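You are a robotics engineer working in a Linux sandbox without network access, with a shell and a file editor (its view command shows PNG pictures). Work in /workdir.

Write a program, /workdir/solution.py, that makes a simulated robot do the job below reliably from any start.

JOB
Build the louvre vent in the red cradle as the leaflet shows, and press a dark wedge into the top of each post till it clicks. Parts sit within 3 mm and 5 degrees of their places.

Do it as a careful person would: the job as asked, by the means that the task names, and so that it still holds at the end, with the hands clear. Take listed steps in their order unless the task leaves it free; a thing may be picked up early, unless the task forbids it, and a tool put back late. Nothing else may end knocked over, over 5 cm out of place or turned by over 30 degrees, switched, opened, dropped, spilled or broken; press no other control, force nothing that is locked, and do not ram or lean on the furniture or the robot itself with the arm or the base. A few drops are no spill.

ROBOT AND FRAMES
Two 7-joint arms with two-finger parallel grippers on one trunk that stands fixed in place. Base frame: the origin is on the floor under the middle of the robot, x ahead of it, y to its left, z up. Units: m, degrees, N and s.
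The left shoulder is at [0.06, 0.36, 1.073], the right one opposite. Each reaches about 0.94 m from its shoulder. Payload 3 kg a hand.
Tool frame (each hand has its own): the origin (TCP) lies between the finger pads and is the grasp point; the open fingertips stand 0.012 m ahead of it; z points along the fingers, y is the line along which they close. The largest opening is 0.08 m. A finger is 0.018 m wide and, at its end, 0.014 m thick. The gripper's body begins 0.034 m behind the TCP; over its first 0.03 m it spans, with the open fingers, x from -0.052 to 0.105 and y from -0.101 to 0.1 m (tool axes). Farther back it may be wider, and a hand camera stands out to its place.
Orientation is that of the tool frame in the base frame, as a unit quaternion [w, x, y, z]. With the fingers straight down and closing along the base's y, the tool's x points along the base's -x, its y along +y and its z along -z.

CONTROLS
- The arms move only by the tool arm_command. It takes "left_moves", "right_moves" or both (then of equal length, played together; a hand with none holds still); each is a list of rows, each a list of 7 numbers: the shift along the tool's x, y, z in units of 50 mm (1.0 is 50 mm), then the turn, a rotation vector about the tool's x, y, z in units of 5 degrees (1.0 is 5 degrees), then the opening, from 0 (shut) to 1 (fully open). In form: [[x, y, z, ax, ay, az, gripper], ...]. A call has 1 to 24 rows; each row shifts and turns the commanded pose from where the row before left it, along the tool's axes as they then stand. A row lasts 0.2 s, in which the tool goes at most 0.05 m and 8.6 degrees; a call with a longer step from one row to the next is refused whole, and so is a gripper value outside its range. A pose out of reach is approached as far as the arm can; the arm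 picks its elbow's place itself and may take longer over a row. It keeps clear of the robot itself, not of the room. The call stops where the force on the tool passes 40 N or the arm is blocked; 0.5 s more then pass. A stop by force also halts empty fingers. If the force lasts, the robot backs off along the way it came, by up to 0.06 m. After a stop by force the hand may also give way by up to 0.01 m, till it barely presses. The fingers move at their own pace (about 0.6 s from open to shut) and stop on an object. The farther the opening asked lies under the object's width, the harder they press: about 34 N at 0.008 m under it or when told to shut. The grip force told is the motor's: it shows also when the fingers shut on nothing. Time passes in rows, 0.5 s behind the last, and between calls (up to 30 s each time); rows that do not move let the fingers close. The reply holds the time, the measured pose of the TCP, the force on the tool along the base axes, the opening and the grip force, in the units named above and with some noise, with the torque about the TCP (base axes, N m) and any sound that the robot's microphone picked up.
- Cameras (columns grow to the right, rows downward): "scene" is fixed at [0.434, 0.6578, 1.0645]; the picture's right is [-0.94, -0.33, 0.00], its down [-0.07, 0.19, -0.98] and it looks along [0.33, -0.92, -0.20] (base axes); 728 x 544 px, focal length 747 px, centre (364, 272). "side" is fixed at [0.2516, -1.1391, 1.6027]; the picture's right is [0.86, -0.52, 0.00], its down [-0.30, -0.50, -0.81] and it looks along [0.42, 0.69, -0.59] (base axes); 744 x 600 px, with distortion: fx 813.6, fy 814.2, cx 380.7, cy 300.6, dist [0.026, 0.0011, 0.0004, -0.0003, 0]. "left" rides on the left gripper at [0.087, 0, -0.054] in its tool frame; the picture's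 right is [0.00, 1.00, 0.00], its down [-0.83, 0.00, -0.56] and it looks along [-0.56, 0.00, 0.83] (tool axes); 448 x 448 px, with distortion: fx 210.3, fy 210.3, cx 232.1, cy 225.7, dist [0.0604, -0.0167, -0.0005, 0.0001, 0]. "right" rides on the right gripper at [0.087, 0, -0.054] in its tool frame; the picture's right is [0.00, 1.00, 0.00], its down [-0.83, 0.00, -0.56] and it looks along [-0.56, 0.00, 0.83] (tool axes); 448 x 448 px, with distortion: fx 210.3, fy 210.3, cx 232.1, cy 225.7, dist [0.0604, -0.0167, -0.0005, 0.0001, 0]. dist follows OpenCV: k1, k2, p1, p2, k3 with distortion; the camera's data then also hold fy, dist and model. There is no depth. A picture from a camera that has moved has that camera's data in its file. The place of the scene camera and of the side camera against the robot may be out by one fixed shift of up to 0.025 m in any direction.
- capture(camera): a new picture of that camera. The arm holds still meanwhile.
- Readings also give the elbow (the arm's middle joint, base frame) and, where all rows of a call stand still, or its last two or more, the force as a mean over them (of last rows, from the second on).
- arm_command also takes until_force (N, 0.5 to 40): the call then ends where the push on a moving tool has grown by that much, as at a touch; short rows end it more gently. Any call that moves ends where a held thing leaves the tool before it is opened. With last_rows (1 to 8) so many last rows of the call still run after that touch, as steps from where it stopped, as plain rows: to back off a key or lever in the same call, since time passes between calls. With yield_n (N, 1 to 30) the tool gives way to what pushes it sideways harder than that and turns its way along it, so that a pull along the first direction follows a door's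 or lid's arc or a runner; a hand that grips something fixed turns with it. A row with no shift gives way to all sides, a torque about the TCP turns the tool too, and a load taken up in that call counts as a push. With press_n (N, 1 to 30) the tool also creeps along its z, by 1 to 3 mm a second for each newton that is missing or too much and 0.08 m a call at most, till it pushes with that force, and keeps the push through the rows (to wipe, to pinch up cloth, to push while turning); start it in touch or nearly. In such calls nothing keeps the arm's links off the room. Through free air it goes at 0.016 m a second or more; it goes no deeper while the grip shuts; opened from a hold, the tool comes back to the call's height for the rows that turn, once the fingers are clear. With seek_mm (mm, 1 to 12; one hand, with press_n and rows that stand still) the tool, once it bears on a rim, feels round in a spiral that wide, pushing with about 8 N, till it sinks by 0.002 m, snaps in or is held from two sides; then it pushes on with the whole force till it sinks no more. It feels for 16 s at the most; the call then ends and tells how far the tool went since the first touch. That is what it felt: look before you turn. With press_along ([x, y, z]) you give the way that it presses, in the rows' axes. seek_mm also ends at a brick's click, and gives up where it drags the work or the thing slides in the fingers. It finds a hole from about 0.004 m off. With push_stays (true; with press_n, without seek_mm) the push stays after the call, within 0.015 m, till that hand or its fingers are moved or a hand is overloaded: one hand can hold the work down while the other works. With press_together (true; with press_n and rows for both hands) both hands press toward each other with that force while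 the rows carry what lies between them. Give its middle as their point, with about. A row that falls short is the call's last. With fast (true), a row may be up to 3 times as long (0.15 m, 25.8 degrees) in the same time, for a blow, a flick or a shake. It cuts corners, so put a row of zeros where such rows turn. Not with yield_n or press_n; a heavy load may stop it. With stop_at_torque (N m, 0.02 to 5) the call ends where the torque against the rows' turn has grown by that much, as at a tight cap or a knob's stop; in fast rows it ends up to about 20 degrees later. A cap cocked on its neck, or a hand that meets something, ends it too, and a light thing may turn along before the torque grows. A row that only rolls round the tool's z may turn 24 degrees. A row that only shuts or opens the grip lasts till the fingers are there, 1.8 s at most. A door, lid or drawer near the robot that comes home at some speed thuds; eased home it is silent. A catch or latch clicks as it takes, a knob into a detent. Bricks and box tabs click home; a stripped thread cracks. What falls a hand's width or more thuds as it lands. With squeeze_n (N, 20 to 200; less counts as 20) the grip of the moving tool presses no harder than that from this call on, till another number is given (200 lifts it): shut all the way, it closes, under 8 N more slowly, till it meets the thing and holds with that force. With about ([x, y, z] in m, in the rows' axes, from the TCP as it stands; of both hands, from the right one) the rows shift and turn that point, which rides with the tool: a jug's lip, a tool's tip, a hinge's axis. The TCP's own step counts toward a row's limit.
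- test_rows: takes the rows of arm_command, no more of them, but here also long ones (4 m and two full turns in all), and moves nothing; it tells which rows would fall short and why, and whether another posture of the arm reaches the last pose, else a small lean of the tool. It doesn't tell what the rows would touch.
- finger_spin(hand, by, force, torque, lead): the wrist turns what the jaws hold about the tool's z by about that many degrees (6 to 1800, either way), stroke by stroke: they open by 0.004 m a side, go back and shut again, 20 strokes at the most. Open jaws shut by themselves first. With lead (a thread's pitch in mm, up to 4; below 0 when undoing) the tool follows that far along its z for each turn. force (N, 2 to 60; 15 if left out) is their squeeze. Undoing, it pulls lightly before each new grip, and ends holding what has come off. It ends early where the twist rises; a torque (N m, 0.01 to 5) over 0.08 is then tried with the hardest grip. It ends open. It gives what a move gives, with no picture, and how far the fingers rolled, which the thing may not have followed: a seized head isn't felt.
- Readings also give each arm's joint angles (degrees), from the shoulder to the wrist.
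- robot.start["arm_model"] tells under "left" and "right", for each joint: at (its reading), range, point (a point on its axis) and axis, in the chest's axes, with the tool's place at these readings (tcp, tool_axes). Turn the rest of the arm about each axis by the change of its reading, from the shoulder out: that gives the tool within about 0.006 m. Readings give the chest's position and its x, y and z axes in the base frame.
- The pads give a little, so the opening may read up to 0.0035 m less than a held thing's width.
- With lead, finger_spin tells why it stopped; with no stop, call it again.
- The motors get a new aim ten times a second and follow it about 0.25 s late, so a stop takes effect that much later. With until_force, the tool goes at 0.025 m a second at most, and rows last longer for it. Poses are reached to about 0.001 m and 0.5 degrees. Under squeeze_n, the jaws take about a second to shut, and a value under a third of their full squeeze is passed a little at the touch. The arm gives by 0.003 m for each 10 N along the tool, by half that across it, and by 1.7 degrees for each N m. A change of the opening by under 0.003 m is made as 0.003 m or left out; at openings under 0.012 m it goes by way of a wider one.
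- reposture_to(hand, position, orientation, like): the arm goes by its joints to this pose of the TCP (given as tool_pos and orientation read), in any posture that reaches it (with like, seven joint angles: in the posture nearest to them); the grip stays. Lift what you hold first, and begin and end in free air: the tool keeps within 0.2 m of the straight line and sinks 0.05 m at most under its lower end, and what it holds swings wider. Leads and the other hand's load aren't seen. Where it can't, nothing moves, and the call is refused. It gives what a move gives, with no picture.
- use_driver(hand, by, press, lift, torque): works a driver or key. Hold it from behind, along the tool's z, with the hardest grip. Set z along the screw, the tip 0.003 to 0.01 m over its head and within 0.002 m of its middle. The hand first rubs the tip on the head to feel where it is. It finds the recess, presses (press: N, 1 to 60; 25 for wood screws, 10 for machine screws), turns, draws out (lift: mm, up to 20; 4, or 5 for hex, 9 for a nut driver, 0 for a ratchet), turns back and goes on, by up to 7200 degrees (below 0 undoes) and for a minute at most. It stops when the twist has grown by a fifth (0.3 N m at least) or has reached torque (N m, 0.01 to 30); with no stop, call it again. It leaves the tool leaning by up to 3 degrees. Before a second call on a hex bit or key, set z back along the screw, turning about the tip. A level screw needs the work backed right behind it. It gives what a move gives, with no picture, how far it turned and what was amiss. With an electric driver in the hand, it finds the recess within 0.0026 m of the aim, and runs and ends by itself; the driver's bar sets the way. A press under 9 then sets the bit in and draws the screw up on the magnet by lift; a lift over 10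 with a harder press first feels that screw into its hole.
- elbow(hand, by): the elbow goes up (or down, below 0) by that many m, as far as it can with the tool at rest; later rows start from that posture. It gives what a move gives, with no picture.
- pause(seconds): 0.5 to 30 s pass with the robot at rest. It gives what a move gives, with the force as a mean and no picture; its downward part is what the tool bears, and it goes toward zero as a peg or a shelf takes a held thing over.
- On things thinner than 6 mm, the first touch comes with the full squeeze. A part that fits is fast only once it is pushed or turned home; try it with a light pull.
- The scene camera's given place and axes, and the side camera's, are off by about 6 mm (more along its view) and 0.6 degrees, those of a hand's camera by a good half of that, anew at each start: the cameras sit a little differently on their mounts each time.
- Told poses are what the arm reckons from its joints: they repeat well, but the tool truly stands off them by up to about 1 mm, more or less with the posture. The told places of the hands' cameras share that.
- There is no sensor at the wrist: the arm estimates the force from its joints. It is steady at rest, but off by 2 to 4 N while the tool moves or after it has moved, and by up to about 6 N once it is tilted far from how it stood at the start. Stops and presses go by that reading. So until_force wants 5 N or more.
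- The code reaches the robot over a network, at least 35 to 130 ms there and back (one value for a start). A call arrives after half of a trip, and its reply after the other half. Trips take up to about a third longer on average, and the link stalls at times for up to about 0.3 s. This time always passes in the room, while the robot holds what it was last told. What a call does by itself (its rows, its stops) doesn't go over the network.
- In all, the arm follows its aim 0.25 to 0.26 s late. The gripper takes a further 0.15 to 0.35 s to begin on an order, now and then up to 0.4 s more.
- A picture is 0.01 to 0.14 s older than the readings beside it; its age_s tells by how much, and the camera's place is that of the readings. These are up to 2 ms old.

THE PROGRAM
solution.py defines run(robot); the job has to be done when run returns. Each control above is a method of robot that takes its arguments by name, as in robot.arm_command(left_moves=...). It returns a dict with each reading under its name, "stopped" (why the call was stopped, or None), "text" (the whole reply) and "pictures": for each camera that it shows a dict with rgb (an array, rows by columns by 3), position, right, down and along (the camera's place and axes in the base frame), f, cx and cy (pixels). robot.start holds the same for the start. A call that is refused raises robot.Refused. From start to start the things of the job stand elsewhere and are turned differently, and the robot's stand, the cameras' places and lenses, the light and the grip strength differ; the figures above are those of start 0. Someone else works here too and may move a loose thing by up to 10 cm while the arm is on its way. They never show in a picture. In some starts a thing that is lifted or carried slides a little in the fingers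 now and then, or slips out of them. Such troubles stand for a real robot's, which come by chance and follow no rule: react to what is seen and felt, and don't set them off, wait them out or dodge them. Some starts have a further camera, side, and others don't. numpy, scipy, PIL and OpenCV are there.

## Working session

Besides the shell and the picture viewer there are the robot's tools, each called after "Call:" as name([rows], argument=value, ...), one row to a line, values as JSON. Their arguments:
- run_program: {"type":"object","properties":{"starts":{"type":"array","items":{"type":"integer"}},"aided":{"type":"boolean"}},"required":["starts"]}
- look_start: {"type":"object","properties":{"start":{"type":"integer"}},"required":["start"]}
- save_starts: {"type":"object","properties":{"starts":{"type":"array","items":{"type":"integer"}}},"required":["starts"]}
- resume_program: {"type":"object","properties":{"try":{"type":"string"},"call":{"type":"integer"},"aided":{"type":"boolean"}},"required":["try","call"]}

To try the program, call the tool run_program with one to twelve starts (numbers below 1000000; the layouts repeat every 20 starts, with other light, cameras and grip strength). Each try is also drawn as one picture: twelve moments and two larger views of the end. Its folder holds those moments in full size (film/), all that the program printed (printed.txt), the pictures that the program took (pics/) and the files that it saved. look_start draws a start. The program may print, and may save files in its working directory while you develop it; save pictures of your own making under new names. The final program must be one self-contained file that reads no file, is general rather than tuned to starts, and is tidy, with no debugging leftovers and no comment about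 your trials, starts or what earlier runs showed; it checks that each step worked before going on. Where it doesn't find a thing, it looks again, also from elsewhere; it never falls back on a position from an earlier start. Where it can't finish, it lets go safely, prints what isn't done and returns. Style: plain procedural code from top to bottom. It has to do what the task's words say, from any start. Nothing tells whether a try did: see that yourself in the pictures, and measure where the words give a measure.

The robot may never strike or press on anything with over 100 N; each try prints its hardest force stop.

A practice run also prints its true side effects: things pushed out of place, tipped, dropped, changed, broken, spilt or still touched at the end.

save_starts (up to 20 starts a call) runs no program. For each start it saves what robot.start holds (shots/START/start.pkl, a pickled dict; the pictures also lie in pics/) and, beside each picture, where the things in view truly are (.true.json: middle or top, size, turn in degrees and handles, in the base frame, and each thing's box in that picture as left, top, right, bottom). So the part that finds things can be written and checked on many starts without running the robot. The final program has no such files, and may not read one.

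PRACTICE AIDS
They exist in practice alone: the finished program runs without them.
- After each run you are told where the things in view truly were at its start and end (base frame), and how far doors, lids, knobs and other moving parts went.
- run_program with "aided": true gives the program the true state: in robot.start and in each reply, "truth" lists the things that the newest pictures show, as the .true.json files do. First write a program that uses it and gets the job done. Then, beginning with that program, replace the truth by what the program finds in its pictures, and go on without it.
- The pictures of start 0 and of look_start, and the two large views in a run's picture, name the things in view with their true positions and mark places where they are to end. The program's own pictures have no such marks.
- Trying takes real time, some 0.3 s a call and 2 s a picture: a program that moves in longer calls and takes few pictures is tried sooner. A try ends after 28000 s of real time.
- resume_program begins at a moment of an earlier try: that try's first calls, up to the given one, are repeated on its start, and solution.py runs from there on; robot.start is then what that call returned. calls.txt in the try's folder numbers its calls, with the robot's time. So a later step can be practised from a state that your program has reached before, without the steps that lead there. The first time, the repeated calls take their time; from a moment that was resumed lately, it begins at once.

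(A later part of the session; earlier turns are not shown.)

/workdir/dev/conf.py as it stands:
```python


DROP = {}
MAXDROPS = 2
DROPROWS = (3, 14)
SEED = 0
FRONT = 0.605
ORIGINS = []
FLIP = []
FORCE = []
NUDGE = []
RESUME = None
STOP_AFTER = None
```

Call:
run_program(starts=[378,398,363,365,375,370,377,373,372,371])

```text
start 378: the program ran to its end; ended at 556 s after 289 calls; force stops 0; side effects: none; picture: runs/046_start378/film.png
truly, at the start (base frame, m): red vent cradle middle [0.837, -0.168, 0.755], turned -49.0 degrees; dark bottom rail middle [0.8, -0.462, 0.762], turned -9.0 degrees; light top rail middle [0.84, -0.585, 0.759], turned 151.0 degrees; pale slat middle [0.81, 0.213, 0.804], turned -45.0 degrees; pale slat middle [0.81, 0.169, 0.804], turned -45.0 degrees; pale slat middle [0.81, 0.125, 0.804], turned -45.0 degrees; pale slat middle [0.81, 0.081, 0.804], turned -45.0 degrees; pale slat middle [0.81, 0.037, 0.804], turned -45.0 degrees; tenoned post middle [0.734, 0.349, 0.764], turned -89.0 degrees; tenoned post middle [0.73, 0.035, 0.812], turned -90.0 degrees; dark wedge middle [0.73, 0.15, 0.773], turned -90.0 degrees; dark wedge middle [0.73, 0.1, 0.773], turned -90.0 degrees; slat rack middle [0.77, 0.125, 0.754], turned -90.0 degrees
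truly, at the end (base frame, m): red vent cradle middle [0.837, -0.168, 0.755], turned -49.0 degrees; dark bottom rail middle [0.837, -0.168, 0.773], turned -49.0 degrees; light top rail middle [0.837, -0.168, 0.876], turned 131.0 degrees; pale slat middle [0.86, -0.194, 0.825], turned -4.0 degrees; pale slat middle [0.793, -0.117, 0.825], turned -4.0 degrees; pale slat middle [0.815, -0.142, 0.825], turned -4.0 degrees; pale slat middle [0.837, -0.168, 0.825], turned -4.0 degrees; pale slat middle [0.882, -0.22, 0.825], turned -4.0 degrees; tenoned post middle [0.764, -0.082, 0.829], turned -49.0 degrees; tenoned post middle [0.911, -0.254, 0.829], turned -49.0 degrees; dark wedge middle [0.911, -0.254, 0.892], turned 131.0 degrees; dark wedge middle [0.764, -0.082, 0.892], turned -49.0 degrees
the fingers did not get hold of the slat
The vent is built.

start 398: the program ran to its end; ended at 562 s after 277 calls; force stops 0; side effects: none; picture: runs/046_start398/film.png
truly, at the start (base frame, m): red vent cradle middle [0.837, -0.168, 0.755], turned -49.0 degrees; dark bottom rail middle [0.8, -0.462, 0.762], turned -9.0 degrees; light top rail middle [0.84, -0.585, 0.759], turned 151.0 degrees; pale slat middle [0.81, 0.213, 0.804], turned -45.0 degrees; pale slat middle [0.81, 0.169, 0.804], turned -45.0 degrees; pale slat middle [0.81, 0.125, 0.804], turned -45.0 degrees; pale slat middle [0.81, 0.081, 0.804], turned -45.0 degrees; pale slat middle [0.81, 0.037, 0.804], turned -45.0 degrees; tenoned post middle [0.734, 0.349, 0.764], turned -89.0 degrees; tenoned post middle [0.73, 0.035, 0.812], turned -90.0 degrees; dark wedge middle [0.73, 0.15, 0.773], turned -90.0 degrees; dark wedge middle [0.73, 0.1, 0.773], turned -90.0 degrees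; slat rack middle [0.77, 0.125, 0.754], turned -90.0 degrees
truly, at the end (base frame, m): red vent cradle middle [0.837, -0.168, 0.755], turned -49.0 degrees; dark bottom rail middle [0.837, -0.168, 0.773], turned -49.0 degrees; light top rail middle [0.837, -0.168, 0.876], turned 131.0 degrees; pale slat middle [0.859, -0.194, 0.825], turned -4.0 degrees; pale slat middle [0.815, -0.142, 0.825], turned -4.0 degrees; pale slat middle [0.793, -0.116, 0.825], turned -4.0 degrees; pale slat middle [0.837, -0.168, 0.825], turned -4.0 degrees; pale slat middle [0.881, -0.22, 0.825], turned -4.0 degrees; tenoned post middle [0.764, -0.082, 0.829], turned -50.0 degrees; tenoned post middle [0.911, -0.254, 0.829], turned -49.0 degrees; dark wedge middle [0.911, -0.254, 0.892], turned 131.0 degrees; dark wedge middle [0.764, -0.082, 0.892], turned -50.0 degrees
The vent is built.

start 363: the program ran to its end; ended at 628 s after 304 calls; force stops 0; side effects: none; picture: runs/046_start363/film.png
truly, at the start (base frame, m): red vent cradle middle [0.789, -0.163, 0.755], turned -28.0 degrees; dark bottom rail middle [0.814, -0.498, 0.762], turned -8.0 degrees; light top rail middle [0.802, -0.581, 0.759], turned -8.0 degrees; pale slat middle [0.81, 0.213, 0.804], turned -45.0 degrees; pale slat middle [0.81, 0.169, 0.804], turned -45.0 degrees; pale slat middle [0.81, 0.125, 0.804], turned -45.0 degrees; pale slat middle [0.81, 0.081, 0.804], turned -45.0 degrees; pale slat middle [0.81, 0.037, 0.804], turned -45.0 degrees; tenoned post middle [0.826, 0.33, 0.762], turned -92.0 degrees; tenoned post middle [0.73, 0.035, 0.812], turned -90.0 degrees; dark wedge middle [0.73, 0.15, 0.773], turned -90.0 degrees; dark wedge middle [0.73, 0.1, 0.773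], turned -90.0 degrees; slat rack middle [0.77, 0.125, 0.754], turned -90.0 degrees; orange work shirt middle [0.773, 0.481, 0.75], its own corners (two of the hem, then the upper outer ends) [[0.93, 0.526, 0.749], [0.931, 0.436, 0.749], [0.828, 0.383, 0.749], [0.828, 0.581, 0.75]], the middle of its top edge [0.956, 0.481, 0.742], 29% lying open
truly, at the end (base frame, m): red vent cradle middle [0.788, -0.164, 0.755], turned -28.0 degrees; dark bottom rail middle [0.788, -0.164, 0.773], turned 152.0 degrees; light top rail middle [0.788, -0.164, 0.876], turned -28.0 degrees; pale slat middle [0.849, -0.196, 0.825], turned -163.0 degrees; pale slat middle [0.788, -0.164, 0.825], turned 17.0 degrees; pale slat middle [0.758, -0.148, 0.825], turned -163.0 degrees; pale slat middle [0.728, -0.132, 0.825], turned -163.0 degrees; pale slat middle [0.818, -0.18, 0.825], turned -163.0 degrees; tenoned post middle [0.888, -0.217, 0.829], turned -28.0 degrees; tenoned post middle [0.688, -0.112, 0.829], turned -28.0 degrees; dark wedge middle [0.688, -0.112, 0.892], turned -28.0 degrees; dark wedge middle [0.888, -0.217, 0.892], turned 152.0 degrees
truly, parts that move: brown spares carton back bottom flap turns from 90 (shut) to 0 (open) degrees: 0 at the start, 0 to 0 on the way, 0 at the end
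the bottom rail does not go into its seat
The vent is built.

start 365: the program ran to its end; ended at 688 s after 346 calls; force stops 0; side effects: none; picture: runs/046_start365/film.png
truly, at the start (base frame, m): red vent cradle middle [0.808, -0.195, 0.755], turned -157.0 degrees; dark bottom rail middle [0.825, -0.395, 0.762], turned 7.0 degrees; light top rail middle [0.782, -0.486, 0.759], turned 7.0 degrees; pale slat middle [0.845, 0.256, 0.804], turned -54.0 degrees; pale slat middle [0.838, 0.213, 0.804], turned -54.0 degrees; pale slat middle [0.83, 0.169, 0.804], turned -54.0 degrees; pale slat middle [0.823, 0.126, 0.804], turned -54.0 degrees; pale slat middle [0.816, 0.082, 0.804], turned -54.0 degrees; tenoned post middle [0.766, 0.271, 0.812], turned -99.0 degrees; tenoned post middle [0.699, -0.009, 0.753], turned 132.0 degrees; dark wedge middle [0.756, 0.207, 0.773], turned -99.0 degrees; dark wedge middle [0.747, 0.158, 0.773], turned -99.0 degrees; slat rack middle [0.791, 0.176, 0.754], turned -99.0 degrees; orange work shirt middle [0.773, 0.53, 0.751], its own corners (two of the hem, then the upper outer ends) [[0.931, 0.575, 0.748], [0.931, 0.483, 0.75], [0.828, 0.43, 0.75], [0.828, 0.63, 0.75]], the middle of its top edge [0.956, 0.53, 0.742], 29% lying open; vent rail board middle [0.777, -0.444, 0.744], turned -83.0 degrees
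truly, at the end (base frame, m): red vent cradle middle [0.808, -0.195, 0.755], turned -157.0 degrees; dark bottom rail middle [0.808, -0.195, 0.773], turned 24.0 degrees; light top rail middle [0.808, -0.195, 0.876], turned 24.0 degrees; pale slat middle [0.839, -0.182, 0.825], turned -111.0 degrees; pale slat middle [0.87, -0.168, 0.825], turned -111.0 degrees; pale slat middle [0.777, -0.209, 0.825], turned -111.0 degrees; pale slat middle [0.808, -0.195, 0.825], turned -111.0 degrees; pale slat middle [0.746, -0.223, 0.825], turned -111.0 degrees; tenoned post middle [0.704, -0.241, 0.829], turned 24.0 degrees; tenoned post middle [0.912, -0.15, 0.829], turned 24.0 degrees; dark wedge middle [0.704, -0.241, 0.892], turned -157.0 degrees; dark wedge middle [0.912, -0.15, 0.892], turned 24.0 degrees
the slat has slipped out of the fingers
The vent is built.

start 375: the program ran to its end; ended at 578 s after 281 calls; force stops 0; side effects: none; picture: runs/046_start375/film.png
truly, at the start (base frame, m): red vent cradle middle [0.751, -0.11, 0.755], turned -65.0 degrees; dark bottom rail middle [0.825, -0.338, 0.762], turned -173.0 degrees; light top rail middle [0.891, -0.488, 0.759], turned -168.0 degrees; pale slat middle [0.806, 0.312, 0.804], turned -42.0 degrees; pale slat middle [0.808, 0.268, 0.804], turned -42.0 degrees; pale slat middle [0.81, 0.224, 0.804], turned -42.0 degrees; pale slat middle [0.812, 0.18, 0.804], turned -42.0 degrees; pale slat middle [0.815, 0.136, 0.804], turned -42.0 degrees; tenoned post middle [0.701, 0.439, 0.771], turned -1.0 degrees; tenoned post middle [0.735, 0.13, 0.812], turned -87.0 degrees; dark wedge middle [0.729, 0.245, 0.773], turned -87.0 degrees; dark wedge middle [0.732, 0.195, 0.773],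 turned -87.0 degrees; slat rack middle [0.77, 0.222, 0.754], turned -87.0 degrees; orange work shirt middle [0.773, 0.58, 0.75], its own corners (two of the hem, then the upper outer ends) [[0.931, 0.625, 0.749], [0.931, 0.533, 0.75], [0.828, 0.48, 0.75], [0.828, 0.68, 0.75]], the middle of its top edge [0.956, 0.58, 0.742], 28% lying open
truly, at the end (base frame, m): red vent cradle middle [0.751, -0.11, 0.755], turned -65.0 degrees; dark bottom rail middle [0.751, -0.11, 0.773], turned 115.0 degrees; light top rail middle [0.751, -0.11, 0.876], turned -65.0 degrees; pale slat middle [0.78, -0.172, 0.825], turned 160.0 degrees; pale slat middle [0.765, -0.141, 0.825], turned 160.0 degrees; pale slat middle [0.751, -0.11, 0.825], turned 160.0 degrees; pale slat middle [0.722, -0.049, 0.825], turned -20.0 degrees; pale slat middle [0.737, -0.079, 0.825], turned 160.0 degrees; tenoned post middle [0.799, -0.213, 0.829], turned 115.0 degrees; tenoned post middle [0.704, -0.008, 0.829], turned -65.0 degrees; dark wedge middle [0.704, -0.008, 0.892], turned -65.0 degrees; dark wedge middle [0.799, -0.213, 0.892], turned 115.0 degrees
truly, parts that move: brown spares carton right bottom flap turns from 90 (shut) to 0 (open) degrees: -0 at the start, -0 to -0 on the way, -0 at the end; brown spares carton back bottom flap turns from 90 (shut) to 0 (open) degrees: 0 at the start, 0 to 0 on the way, 0 at the end
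The vent is built.

start 370: the program ran to its end; ended at 470 s after 247 calls; force stops 0; side effects: none; picture: runs/046_start370/film.png
truly, at the start (base frame, m): red vent cradle middle [0.746, -0.191, 0.755], turned 47.0 degrees; dark bottom rail middle [0.747, -0.416, 0.762], turned 173.0 degrees; light top rail middle [0.854, -0.533, 0.759], turned 170.0 degrees; pale slat middle [0.753, 0.265, 0.804], turned -43.0 degrees; pale slat middle [0.754, 0.221, 0.804], turned -43.0 degrees; pale slat middle [0.755, 0.177, 0.804], turned -43.0 degrees; pale slat middle [0.757, 0.133, 0.804], turned -43.0 degrees; pale slat middle [0.758, 0.089, 0.804], turned -43.0 degrees; tenoned post middle [0.655, 0.4, 0.765], turned 82.0 degrees; tenoned post middle [0.678, 0.084, 0.812], turned -88.0 degrees; dark wedge middle [0.675, 0.199, 0.773], turned -88.0 degrees; dark wedge middle [0.676, 0.149, 0.773], turned -88.0 degrees; slat rack middle [0.715, 0.175, 0.754], turned -88.0 degrees; orange work shirt middle [0.723, 0.53, 0.75], its own corners (two of the hem, then the upper outer ends) [[0.881, 0.575, 0.749], [0.881, 0.483, 0.75], [0.778, 0.43, 0.75], [0.778, 0.63, 0.75]], the middle of its top edge [0.906, 0.53, 0.742], 28% lying open
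truly, at the end (base frame, m): red vent cradle middle [0.746, -0.191, 0.755], turned 47.0 degrees; dark bottom rail middle [0.746, -0.191, 0.773], turned -133.0 degrees; light top rail middle [0.746, -0.191, 0.876], turned -133.0 degrees; pale slat middle [0.792, -0.141, 0.825], turned -88.0 degrees; pale slat middle [0.769, -0.166, 0.825], turned -88.0 degrees; pale slat middle [0.723, -0.216, 0.825], turned 92.0 degrees; pale slat middle [0.746, -0.191, 0.825], turned 92.0 degrees; pale slat middle [0.7, -0.241, 0.825], turned 92.0 degrees; tenoned post middle [0.823, -0.108, 0.829], turned -133.0 degrees; tenoned post middle [0.669, -0.274, 0.829], turned -133.0 degrees; dark wedge middle [0.823, -0.108, 0.892], turned -133.0 degrees; dark wedge middle [0.669, -0.274, 0.892], turned -133.0 degrees; orange work shirt middle [0.723, 0.53, 0.751], its own corners (two of the hem, then the upper outer ends) [[0.881, 0.575, 0.749], [0.881, 0.483, 0.75], [0.778, 0.43, 0.75], [0.778, 0.63, 0.75]], the middle of its top edge [0.906, 0.53, 0.742], 29% lying open
The vent is built.

start 377: the program ran to its end; ended at 594 s after 296 calls; force stops 0; side effects: none; picture: runs/046_start377/film.png
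truly, at the start (base frame, m): red vent cradle middle [0.756, -0.121, 0.755], turned 102.0 degrees; dark bottom rail middle [0.814, -0.422, 0.762], turned -18.0 degrees; light top rail middle [0.741, -0.474, 0.759], turned 163.0 degrees; pale slat middle [0.775, 0.292, 0.804], turned -48.0 degrees; pale slat middle [0.772, 0.248, 0.804], turned -48.0 degrees; pale slat middle [0.77, 0.204, 0.804], turned -48.0 degrees; pale slat middle [0.768, 0.16, 0.804], turned -48.0 degrees; pale slat middle [0.765, 0.116, 0.804], turned -48.0 degrees; tenoned post middle [0.587, 0.303, 0.753], turned 26.0 degrees; tenoned post middle [0.685, 0.118, 0.812], turned -93.0 degrees; dark wedge middle [0.691, 0.233, 0.773], turned -93.0 degrees; dark wedge middle [0.689, 0.183, 0.773], turned -93.0 degrees; slat rack middle [0.73, 0.206, 0.754], turned -93.0 degrees
truly, at the end (base frame, m): red vent cradle middle [0.756, -0.121, 0.755], turned 102.0 degrees; dark bottom rail middle [0.756, -0.122, 0.773], turned 102.0 degrees; light top rail middle [0.756, -0.122, 0.876], turned -78.0 degrees; pale slat middle [0.742, -0.055, 0.825], turned -33.0 degrees; pale slat middle [0.763, -0.155, 0.825], turned -33.0 degrees; pale slat middle [0.77, -0.188, 0.825], turned 147.0 degrees; pale slat middle [0.756, -0.122, 0.825], turned -33.0 degrees; pale slat middle [0.749, -0.088, 0.825], turned -33.0 degrees; tenoned post middle [0.78, -0.232, 0.829], turned 102.0 degrees; tenoned post middle [0.732, -0.011, 0.829], turned -78.0 degrees; dark wedge middle [0.732, -0.011, 0.892], turned -78.0 degrees; dark wedge middle [0.78, -0.232, 0.892], turned -78.0 degrees; orange work shirt middle [0.723, 0.58, 0.751], its own corners (two of the hem, then the upper outer ends) [[0.881, 0.625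, 0.748], [0.881, 0.533, 0.75], [0.778, 0.48, 0.75], [0.778, 0.68, 0.75]], the middle of its top edge [0.906, 0.58, 0.742], 29% lying open
The vent is built.

start 373: the program ran to its end; ended at 423 s after 207 calls; force stops 0; side effects: none; picture: runs/046_start373/film.png
truly, at the start (base frame, m): red vent cradle middle [0.732, -0.148, 0.755], turned 22.0 degrees; dark bottom rail middle [0.832, -0.417, 0.762], turned 179.0 degrees; light top rail middle [0.766, -0.535, 0.757], turned -14.0 degrees; pale slat middle [0.769, 0.26, 0.804], turned -42.0 degrees; pale slat middle [0.771, 0.216, 0.804], turned -42.0 degrees; pale slat middle [0.773, 0.172, 0.804], turned -42.0 degrees; pale slat middle [0.775, 0.128, 0.804], turned -42.0 degrees; pale slat middle [0.778, 0.084, 0.804], turned -42.0 degrees; tenoned post middle [0.577, 0.241, 0.753], turned 36.0 degrees; tenoned post middle [0.698, 0.079, 0.812], turned -87.0 degrees; dark wedge middle [0.692, 0.194, 0.773], turned -87.0 degrees; dark wedge middle [0.695, 0.144, 0.773], turned -87.0 degrees; slat rack middle [0.733, 0.17, 0.754], turned -87.0 degrees; vent rail board middle [0.76, -0.442, 0.744], turned -98.0 degrees; orange work shirt middle [0.723, 0.53, 0.751], its own corners (two of the hem, then the upper outer ends) [[0.88, 0.576, 0.748], [0.88, 0.484, 0.75], [0.778, 0.43, 0.75], [0.778, 0.631, 0.75]], the middle of its top edge [0.906, 0.53, 0.742], 29% lying open
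truly, at the end (base frame, m): red vent cradle middle [0.732, -0.148, 0.755], turned 22.0 degrees; dark bottom rail middle [0.732, -0.148, 0.773], turned -158.0 degrees; light top rail middle [0.732, -0.148, 0.876], turned 22.0 degrees; pale slat middle [0.795, -0.122, 0.825], turned -113.0 degrees; pale slat middle [0.732, -0.148, 0.825], turned 67.0 degrees; pale slat middle [0.701, -0.16, 0.825], turned 67.0 degrees; pale slat middle [0.669, -0.173, 0.825], turned 67.0 degrees; pale slat middle [0.764, -0.135, 0.825], turned -113.0 degrees; tenoned post middle [0.837, -0.106, 0.829], turned 22.0 degrees; tenoned post middle [0.627, -0.189, 0.829], turned -158.0 degrees; dark wedge middle [0.627, -0.189, 0.892], turned 22.0 degrees; dark wedge middle [0.837, -0.106, 0.892], turned -158.0 degrees; orange work shirt middle [0.723, 0.53, 0.751], its own corners (two of the hem, then the upper outer ends) [[0.88, 0.576, 0.748], [0.88, 0.484, 0.75], [0.778, 0.43, 0.75], [0.778, 0.631, 0.75]], the middle of its top edge [0.906, 0.53, 0.742], 29% lying open; vent rail board middle [0.76, -0.442, 0.744], turned -98.0 degrees
The vent is built.

start 372: the program ran to its end; ended at 510 s after 247 calls; force stops 0; side effects: none; picture: runs/046_start372/film.png
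truly, at the start (base frame, m): red vent cradle middle [0.737, -0.221, 0.755], turned 60.0 degrees; dark bottom rail middle [0.739, -0.516, 0.762], turned 22.0 degrees; light top rail middle [0.77, -0.594, 0.759], turned 22.0 degrees; pale slat middle [0.76, 0.163, 0.804], turned -45.0 degrees; pale slat middle [0.76, 0.119, 0.804], turned -45.0 degrees; pale slat middle [0.76, 0.075, 0.804], turned -45.0 degrees; pale slat middle [0.76, 0.031, 0.804], turned -45.0 degrees; pale slat middle [0.76, -0.013, 0.804], turned -45.0 degrees; tenoned post middle [0.567, 0.137, 0.753], turned -17.0 degrees; tenoned post middle [0.566, 0.042, 0.753], turned -17.0 degrees; dark wedge middle [0.68, 0.1, 0.773], turned -90.0 degrees; dark wedge middle [0.68, 0.05, 0.773], turned -90.0 degrees; slat rack middle [0.72, 0.075, 0.754], turned -90.0 degrees; orange work shirt middle [0.723, 0.43, 0.751], its own corners (two of the hem, then the upper outer ends) [[0.88, 0.475, 0.748], [0.881, 0.383, 0.75], [0.778, 0.33, 0.75], [0.778, 0.53, 0.75]], the middle of its top edge [0.906, 0.43, 0.742], 29% lying open; vent rail board middle [0.755, -0.555, 0.744], turned -68.0 degrees
truly, at the end (base frame, m): red vent cradle middle [0.736, -0.221, 0.755], turned 60.0 degrees; dark bottom rail middle [0.736, -0.221, 0.773], turned 59.0 degrees; light top rail middle [0.736, -0.221, 0.876], turned 59.0 degrees; pale slat middle [0.771, -0.163, 0.825], turned -76.0 degrees; pale slat middle [0.754, -0.192, 0.825], turned -76.0 degrees; pale slat middle [0.736, -0.221, 0.825], turned -76.0 degrees; pale slat middle [0.719, -0.251, 0.825], turned -76.0 degrees; pale slat middle [0.702, -0.28, 0.825], turned -76.0 degrees; tenoned post middle [0.679, -0.319, 0.829], turned 59.0 degrees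; tenoned post middle [0.794, -0.124, 0.829], turned -120.0 degrees; dark wedge middle [0.794, -0.124, 0.892], turned -120.0 degrees; dark wedge middle [0.679, -0.319, 0.892], turned -121.0 degrees; orange work shirt middle [0.723, 0.43, 0.751], its own corners (two of the hem, then the upper outer ends) [[0.88, 0.475, 0.748], [0.881, 0.383, 0.75], [0.778, 0.33, 0.75], [0.778, 0.53, 0.75]], the middle of its top edge [0.906, 0.43, 0.742], 29% lying open
the slat has slipped out of the fingers
the slat has slipped out of the fingers
The vent is built.

start 371: the program ran to its end; ended at 451 s after 214 calls; force stops 1, the hardest at 40 N; side effects: none; picture: runs/046_start371/film.png
truly, at the start (base frame, m): red vent cradle middle [0.763, 0.008, 0.755], turned -30.0 degrees; dark bottom rail middle [0.792, -0.269, 0.762], turned 14.0 degrees; light top rail middle [0.776, -0.393, 0.759], turned 11.0 degrees; pale slat middle [0.76, 0.363, 0.804], turned -45.0 degrees; pale slat middle [0.76, 0.319, 0.804], turned -45.0 degrees; pale slat middle [0.76, 0.275, 0.804], turned -45.0 degrees; pale slat middle [0.76, 0.231, 0.804], turned -45.0 degrees; pale slat middle [0.76, 0.187, 0.804], turned -45.0 degrees; tenoned post middle [0.68, 0.365, 0.812], turned -90.0 degrees; tenoned post middle [0.68, 0.185, 0.812], turned -90.0 degrees; dark wedge middle [0.68, 0.3, 0.773], turned -90.0 degrees; dark wedge middle [0.68, 0.25, 0.773], turned -90.0 degrees; slat rack middle [0.72, 0.275, 0.754], turned -90.0 degrees; orange work shirt middle [0.723, 0.63, 0.751], its own corners (two of the hem, then the upper outer ends) [[0.88, 0.676, 0.748], [0.88, 0.584, 0.75], [0.778, 0.53, 0.75], [0.778, 0.731, 0.75]], the middle of its top edge [0.906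, 0.63, 0.742], 29% lying open
truly, at the end (base frame, m): red vent cradle middle [0.763, 0.008, 0.755], turned -30.0 degrees; dark bottom rail middle [0.763, 0.008, 0.773], turned -30.0 degrees; light top rail middle [0.763, 0.008, 0.876], turned -30.0 degrees; pale slat middle [0.822, -0.026, 0.825], turned 15.0 degrees; pale slat middle [0.704, 0.042, 0.825], turned -165.0 degrees; pale slat middle [0.734, 0.025, 0.825], turned -165.0 degrees; pale slat middle [0.763, 0.008, 0.825], turned 15.0 degrees; pale slat middle [0.793, -0.009, 0.825], turned 15.0 degrees; tenoned post middle [0.665, 0.065, 0.829], turned 150.0 degrees; tenoned post middle [0.861, -0.048, 0.829], turned -30.0 degrees; dark wedge middle [0.861, -0.048, 0.892], turned -30.0 degrees; dark wedge middle [0.665, 0.065, 0.892], turned -30.0 degrees; slat rack middle [0.719, 0.275, 0.754], turned -90.0 degrees
the post has slipped out of the fingers
The vent is built.
```

```bash
cd /workdir && for d in runs/046_start*; do echo "$d: $(grep -h 'LIFTCHECK\|SLIDE\|>>>\|SETDOWN\|bench.,' $d/log.txt | cut -c1-60 | tr '\n' '|')"; done; grep -h "PICK.*post\|INSERT.*post" runs/046_start378/log.txt | cut -c1-70
```

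```text
runs/046_start363: >>> the bottom rail does not go into its seat|LIFTCHECK False [   0.87 1153.47]|LIFTCHECK False [   0.96 1365.07]|>>> The vent is built.|
runs/046_start365: >>> the slat has slipped out of the fingers|LIFTCHECK False [  0.82 447.52]|>>> The vent is built.|
runs/046_start370: >>> The vent is built.|
runs/046_start371: >>> the post has slipped out of the fingers|>>> The vent is built.|
runs/046_start372: >>> the slat has slipped out of the fingers|>>> the slat has slipped out of the fingers|>>> The vent is built.|
runs/046_start373: >>> The vent is built.|
runs/046_start375: LIFTCHECK False [   0.96 1227.3 ]|LIFTCHECK False [   0.96 1088.45]|LIFTCHECK False [   0.93 1027.22]|LIFTCHECK False [  0.97 904.26]|>>> The vent is built.|
runs/046_start377: >>> The vent is built.|
runs/046_start378: LIFTCHECK False [   0.91 1277.02]|LIFTCHECK False [  0.93 921.08]|>>> the fingers did not get hold of the slat|>>> The vent is built.|
runs/046_start398: LIFTCHECK False [   0.88 1296.34]|LIFTCHECK False [  0.94 933.2 ]|>>> The vent is built.|
PICK 190 t=367 post 1 left w44 lean -75 x-15 z54 [0.7315 0.2912 0.7474
PICK 201 t=388 post 1 right w44 lean 0 x0 z94 [0.6287 0.0004 0.9972|0.
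INSERT 208 t=400 post 1 ('bottom rail', 0)
PICK 218 t=420 post 2 right w14 lean -28 x0 z115 [0.7300 0.0340 0.7518
INSERT 224 t=431 post 2 ('bottom rail', 1)
```

```bash
cd /workdir && ls runs | tail -15 && cat build.sh && wc -l src/* && cat dev/brief.sh
```

```text
041_start388
042_start358
043_start358
044_start358
045_start358
046_start363
046_start365
046_start370
046_start371
046_start372
046_start373
046_start375
046_start377
046_start378
046_start398
#!/bin/bash
cd /workdir; cat src/[1-9]_*.py > solution.py
[ "$1" = final ] || cat dev/conf.py dev/debug.py >> solution.py
python3 -c "exec(open('/workdir/solution.py').read())" && wc -l solution.py
  306 src/1_shapes.py
  351 src/2_vision.py
  267 src/3_plan.py
  167 src/4_move.py
  205 src/5_track.py
  360 src/6_job.py
 1656 total
#!/bin/bash
# one line per hop
awk '/^PICK/{printf "\n%s %s%s %s %s %s%s",$2,$4,$5,substr($6,1,1),$7,$8,$9;next}
/^INSERT/{printf " >%s%s",$(NF-1),$NF;next}
/feel/{printf " feel%s",substr($0,index($0,"["),index($0,"]")-index($0,"[")+1);next}
/TOUCH/{s=substr($0,index($0,"[")+1);s=substr(s,1,index(s,"]")-1);n=split(s,a," ");printf " T%s",a[3];next}
/^SLIDE/{printf "\n%s",$0;next}
/HEARD/{printf " *%s*",$2;next}
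/^>>>/{printf "\n%s",$0;next}
/^robot time/{printf "\n%s\n",$0}' $1/log.txt | tr -s ' '
```

```bash
cd /workdir && cat runs/046_start371/printed.txt | cut -c1-200 | head -60; echo ------; cat runs/046_start363/printed.txt | cut -c1-200 | head -40
```

```text
the post has slipped out of the fingers
The vent is built.
------
the bottom rail does not go into its seat
The vent is built.
```

```bash
cd /workdir && bash dev/brief.sh runs/046_start371 | cut -c1-200; echo; grep -n -i -E "stop|slip" runs/046_start371/log.txt | cut -c1-220 | head -30
```

```text
13 bottomrail r w44 lean-8 >('cradle',0) T9.1 feel[ 0.2 0. -4.9]
32 slat1 l w6 lean-28 >rail',0)
48 slat5 l w40 lean-20 >rail',1) T4.3
63 slat4 l w40 lean-12 >rail',2) T4.6
78 slat3 l w40 lean0 >rail',3) T17.4 feel[ 0.1 2.1 -2.2] T5.6
98 slat2 l w40 lean0 >rail',4) T19.5 feel[ -0.6 0.1 -13.6]
114 post2 r w14 lean-28
>>> the post has slipped out of the fingers
127 post2 r w14 lean-28 >rail',0) T4.5
143 post1 l w44 lean0 >rail',1) T3.5
159 toprail r w44 lean-8 >rail',0) T4.
177 wedge1 l w20 lean36 >rail',0) *snap* T15.
195 wedge2 l w20 lean0 >rail',1) T15.6 *snap*
>>> The vent is built.
robot time 451 real 730 cpu 115 calls 214

247:>>> the post has slipped out of the fingers
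```

```bash
cd /workdir && bash dev/brief.sh runs/046_start363 | cut -c1-200; echo; head -70 runs/046_start363/log.txt | cut -c1-200
```

```text
11 bottomrail r w44 lean0 >('cradle',0) T11.9 feel[-2.2 0.1 -3.8] T9.3 feel[-11.6 4.4 -6.5] T12.9 feel[-4. 0.2 -4.3]
>>> the bottom rail does not go into its seat >('cradle',0) T5.7
50 slat1 l w40 lean-20 >rail',0) T18.2 feel[ 0.1 1.1 -13.4]
67 slat1 r w6 lean-12 >rail',4)
85 slat5 r w40 lean-20 >rail',3) T4.8
100 slat2 l w40 lean-20 >rail',0) T17.6 feel[ 0. 2.3 -13.5]
118 slat2 r w40 lean0 >rail',2) T17.3 feel[ 0. 0.3 -13.6]
139 slat3 l w40 lean12 >('rack',0) T20.3 feel[ -0.1 -0.7 -17.7]
156 slat3 l w40 lean-28 >rail',1)
171 slat4 l w40 lean12 >('rack',0)
186 slat4 l w40 lean-20 >rail',0) T4.2
201 post1 l w44 lean-75
212 post1 r w22 lean20 >rail',1)
230 post2 l w44 lean-12 >rail',0) T19.4 feel[ 0.2 -0.7 -14.6]
247 toprail r w44 lean0 >rail',0) T23.6 feel[ -1.8 -0.9 -21.5]
266 wedge2 r w20 lean-20 >rail',1) T9. T8.9 *snap* T17.2
284 wedge1 l w20 lean-12 >rail',0) T18.3 *snap*
>>> The vent is built.
robot time 628 real 1024 cpu 139 calls 304

    travel 1 right [ 0.66 -0.3   1.12] q [6.0, 8.0, -0.4, 101.0, 0.2, 71.2, 5.5] est [ 0.575 71.245  5.58 ]
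   look 2 right t=2 faint 25
     calibrate True [0.0002 0.0026 0.0059|0.0 -0.0 -0.0] [-0.27182293 -0.12094688  4.865592  ]
    travel 3 left [0.66 0.2  1.12] q [8.6, 11.3, 6.9, 96.6, -1.4, 72.4, 15.8] est [ 0.591 72.435 14.797]
   look 4 left t=4 faint 27
     calibrate True [0.0003 -0.0003 -0.0012|0.0 0.1 0.3] [-0.25209141 -0.13126516  4.86885738]
     front 0.605
     front 0.605
     discover leaflet right 0.93 [0.9992 -0.1422 0.7430|-0.1 -0.0 -86.1]
     discover leaflet left 0.82 [1.0036 -0.1439 0.7424|-0.0 -0.0 -85.6]
FIND 4 cradle
     discover cradle right 0.78 [0.7895 -0.1605 0.7384|0.0 0.1 152.2]
     locate cradle 0.78 None
     discover cradle left 0.78 [0.7935 -0.1636 0.7378|-0.1 -0.1 152.1]
     locate cradle 0.78 None
FIND 4 rack
     discover rack right 0.72 [0.7691 0.1269 0.7399|-0.0 0.0 -89.7]
     locate rack 0.63 None
     discover rack left 0.60 [0.7721 0.1257 0.7394|-0.0 0.0 -90.0]
     locate rack 0.60 None
    travel 5 right [ 0.47 -0.45  1.08] q [-2.5, -22.9, -9.2, 141.1, -3.9, 61.6, -9.3] est [  0.394  61.57  -12.65 ]
    travel 6 left [0.733 0.127 0.948] q [13.6, 36.1, 7.1, 84.6, -4.9, 59.5, 21.8] est [ 0.63  59.349 19.162]
   look 7 left t=16 faint 20
     fit cradle      0.88 (e0.89 c0.71 L947) d [-2.6  1.1 -0.4] mm [ 0.  -0.1 -0.2] deg
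     discover rack left 0.75 [0.7708 0.1254 0.7384|0.0 0.0 -89.9]
     locate rack 0.75 None
     confirm 0.75 [0.7708 0.1254 0.7384|0.0 0.0 -89.9]
FIND 7 top rail
     discover top rail right 0.89 [0.8039 -0.5793 0.7462|0.3 -0.0 -7.7]
     locate top rail 0.89 None
     discover top rail left 0.00 [0.0000 0.0000 0.0000|0.0 0.0 0.0]
     locate top rail 0.00 None
FIND 7 bottom rail
     discover bottom rail right 0.87 [0.8144 -0.4944 0.7502|0.3 -1.0 172.1]
     locate bottom rail 0.87 None
     discover bottom rail left 0.11 [0.5792 0.3721 0.7394|1.0 0.2 -89.9]
     locate bottom rail 0.11 None
    travel 8 left [0.731 0.125 0.947] q [13.6, 35.8, 7.1, 85.5, -4.9, 58.8, 21.9] est [ 0.627 58.686 19.213]
   look 9 left t=25 faint 20
     fit cradle      0.90 (e0.90 c0.71 L938) d [-1.   0.9 -0.1] mm [0.  0.  0.1] deg
     fit rack        0.76 (e0.76 c0.89 L2369) d [-0.  -0.1  0.1] mm [0.  0.1 0. ] deg
     fit slat 1      0.85 (e0.89 c0.96 L261) d [-0.   0.   0.1] mm [-0.  -0.1 -0. ] deg
     fit slat 2      0.61 (e0.64 c0.94 L244) d [ 0. -0. -0.] mm [ 0.  -0.1  0. ] deg
     fit slat 3      0.73 (e0.76 c0.94 L232) d [-0. -0. -0.] mm [ 0.  -0.1 -0.1] deg
     fit slat 4      0.70 (e0.73 c0.96 L230) d [-0.   0.  -0.1] mm [ 0.1 -0.   0. ] deg
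     fit slat 5      0.75 (e0.78 c0.96 L209) d [-0.   0.  -0.1] mm [ 0.1 -0.   0. ] deg
     fit wedge 1     0.43 (e0.54 c0.50 L71) d [-0.2 -0.  -0.1] mm [-0.4 -0.7  0.1] deg
     fit wedge 2     0.47 (e0.54 c0.79 L70) d [ 0. -0.  0.] mm [0.  0.1 0. ] deg
     fit post 1      0.05 (e0.11 c0.08 L465) d [-0.1  0.   0.3] mm [ 0.  -0.6  0. ] deg
     fit post 2      0.77 (e0.79 c0.95 L465) d [-0.   0.   0.1] mm [0.1 0.1 0. ] deg
FIND 9 post 1
     discover post 1 left 0.79 [0.8246 0.2717 0.7492|-59.2 60.9 72.5]
     locate post 1 0.79 None
     discover post 1 right 0.39 [1.1024 -0.1925 0.7647|82.9 0.2 -159.6]
     locate post 1 0.33 None
     discover post 1 left 0.70 [0.8270 0.2725 0.7476|-59.1 60.6 72.5]
     locate post 1 0.70 None
    travel 10 left [0.74  0.331 0.949] q [-0.8, 29.9, 3.8, 94.7, -2.0, 55.3, 3.5] est [ 0.598 55.32   2.155]
   look 11 left t=39 faint 23
     fit rack        0.81 (e0.81 c0.81 L2024) d [-1.1  0.9 -0.2] mm [0.1 0.1 0.2] deg
     fit post 1      0.78 (e0.80 c0.74 L392) d [-0.   0.8 -0.1] mm [0.  0.1 0.1] deg
     confirm 0.88 [0.8252 0.2725 0.7483|-59.1 60.8 72.7]
PICK 11 t=39 bottom rail right w44 lean 0 x0 z26 [0.8144 -0.4944 0.7502|0.3 -1.0 172.1]
    travel 12 left [0.47 0.45 1.08] q [-9.2, -22.5, -2.7, 140.7, -1.3, 61.8, -11.2] est [  0.395  61.754 -12.217]
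    travel 13 right [ 0.814 -0.495  0.901] q [-5.6, 51.9, -7.6, 64.4, 7.3, 64.4, -5.4] est [ 0.68  63.97  -2.442]
   look 14 right t=45 faint 18
     fit bottom rail 0.88 (e0.89 c0.64 L1212) d [-1.1  3.4 -4.9] mm [0.1 0.7 0.2] deg
     discover bottom rail right 0.88 [0.8153 -0.4977 0.7453|-0.7 -1.4 172.3]
   look 16 right t=48 faint 17
     fit bottom rail 0.94 (e0.95 c0.76 L1450) d [1.8 1.  1.6] mm [ 0.  -0.4 -0.1] deg
```

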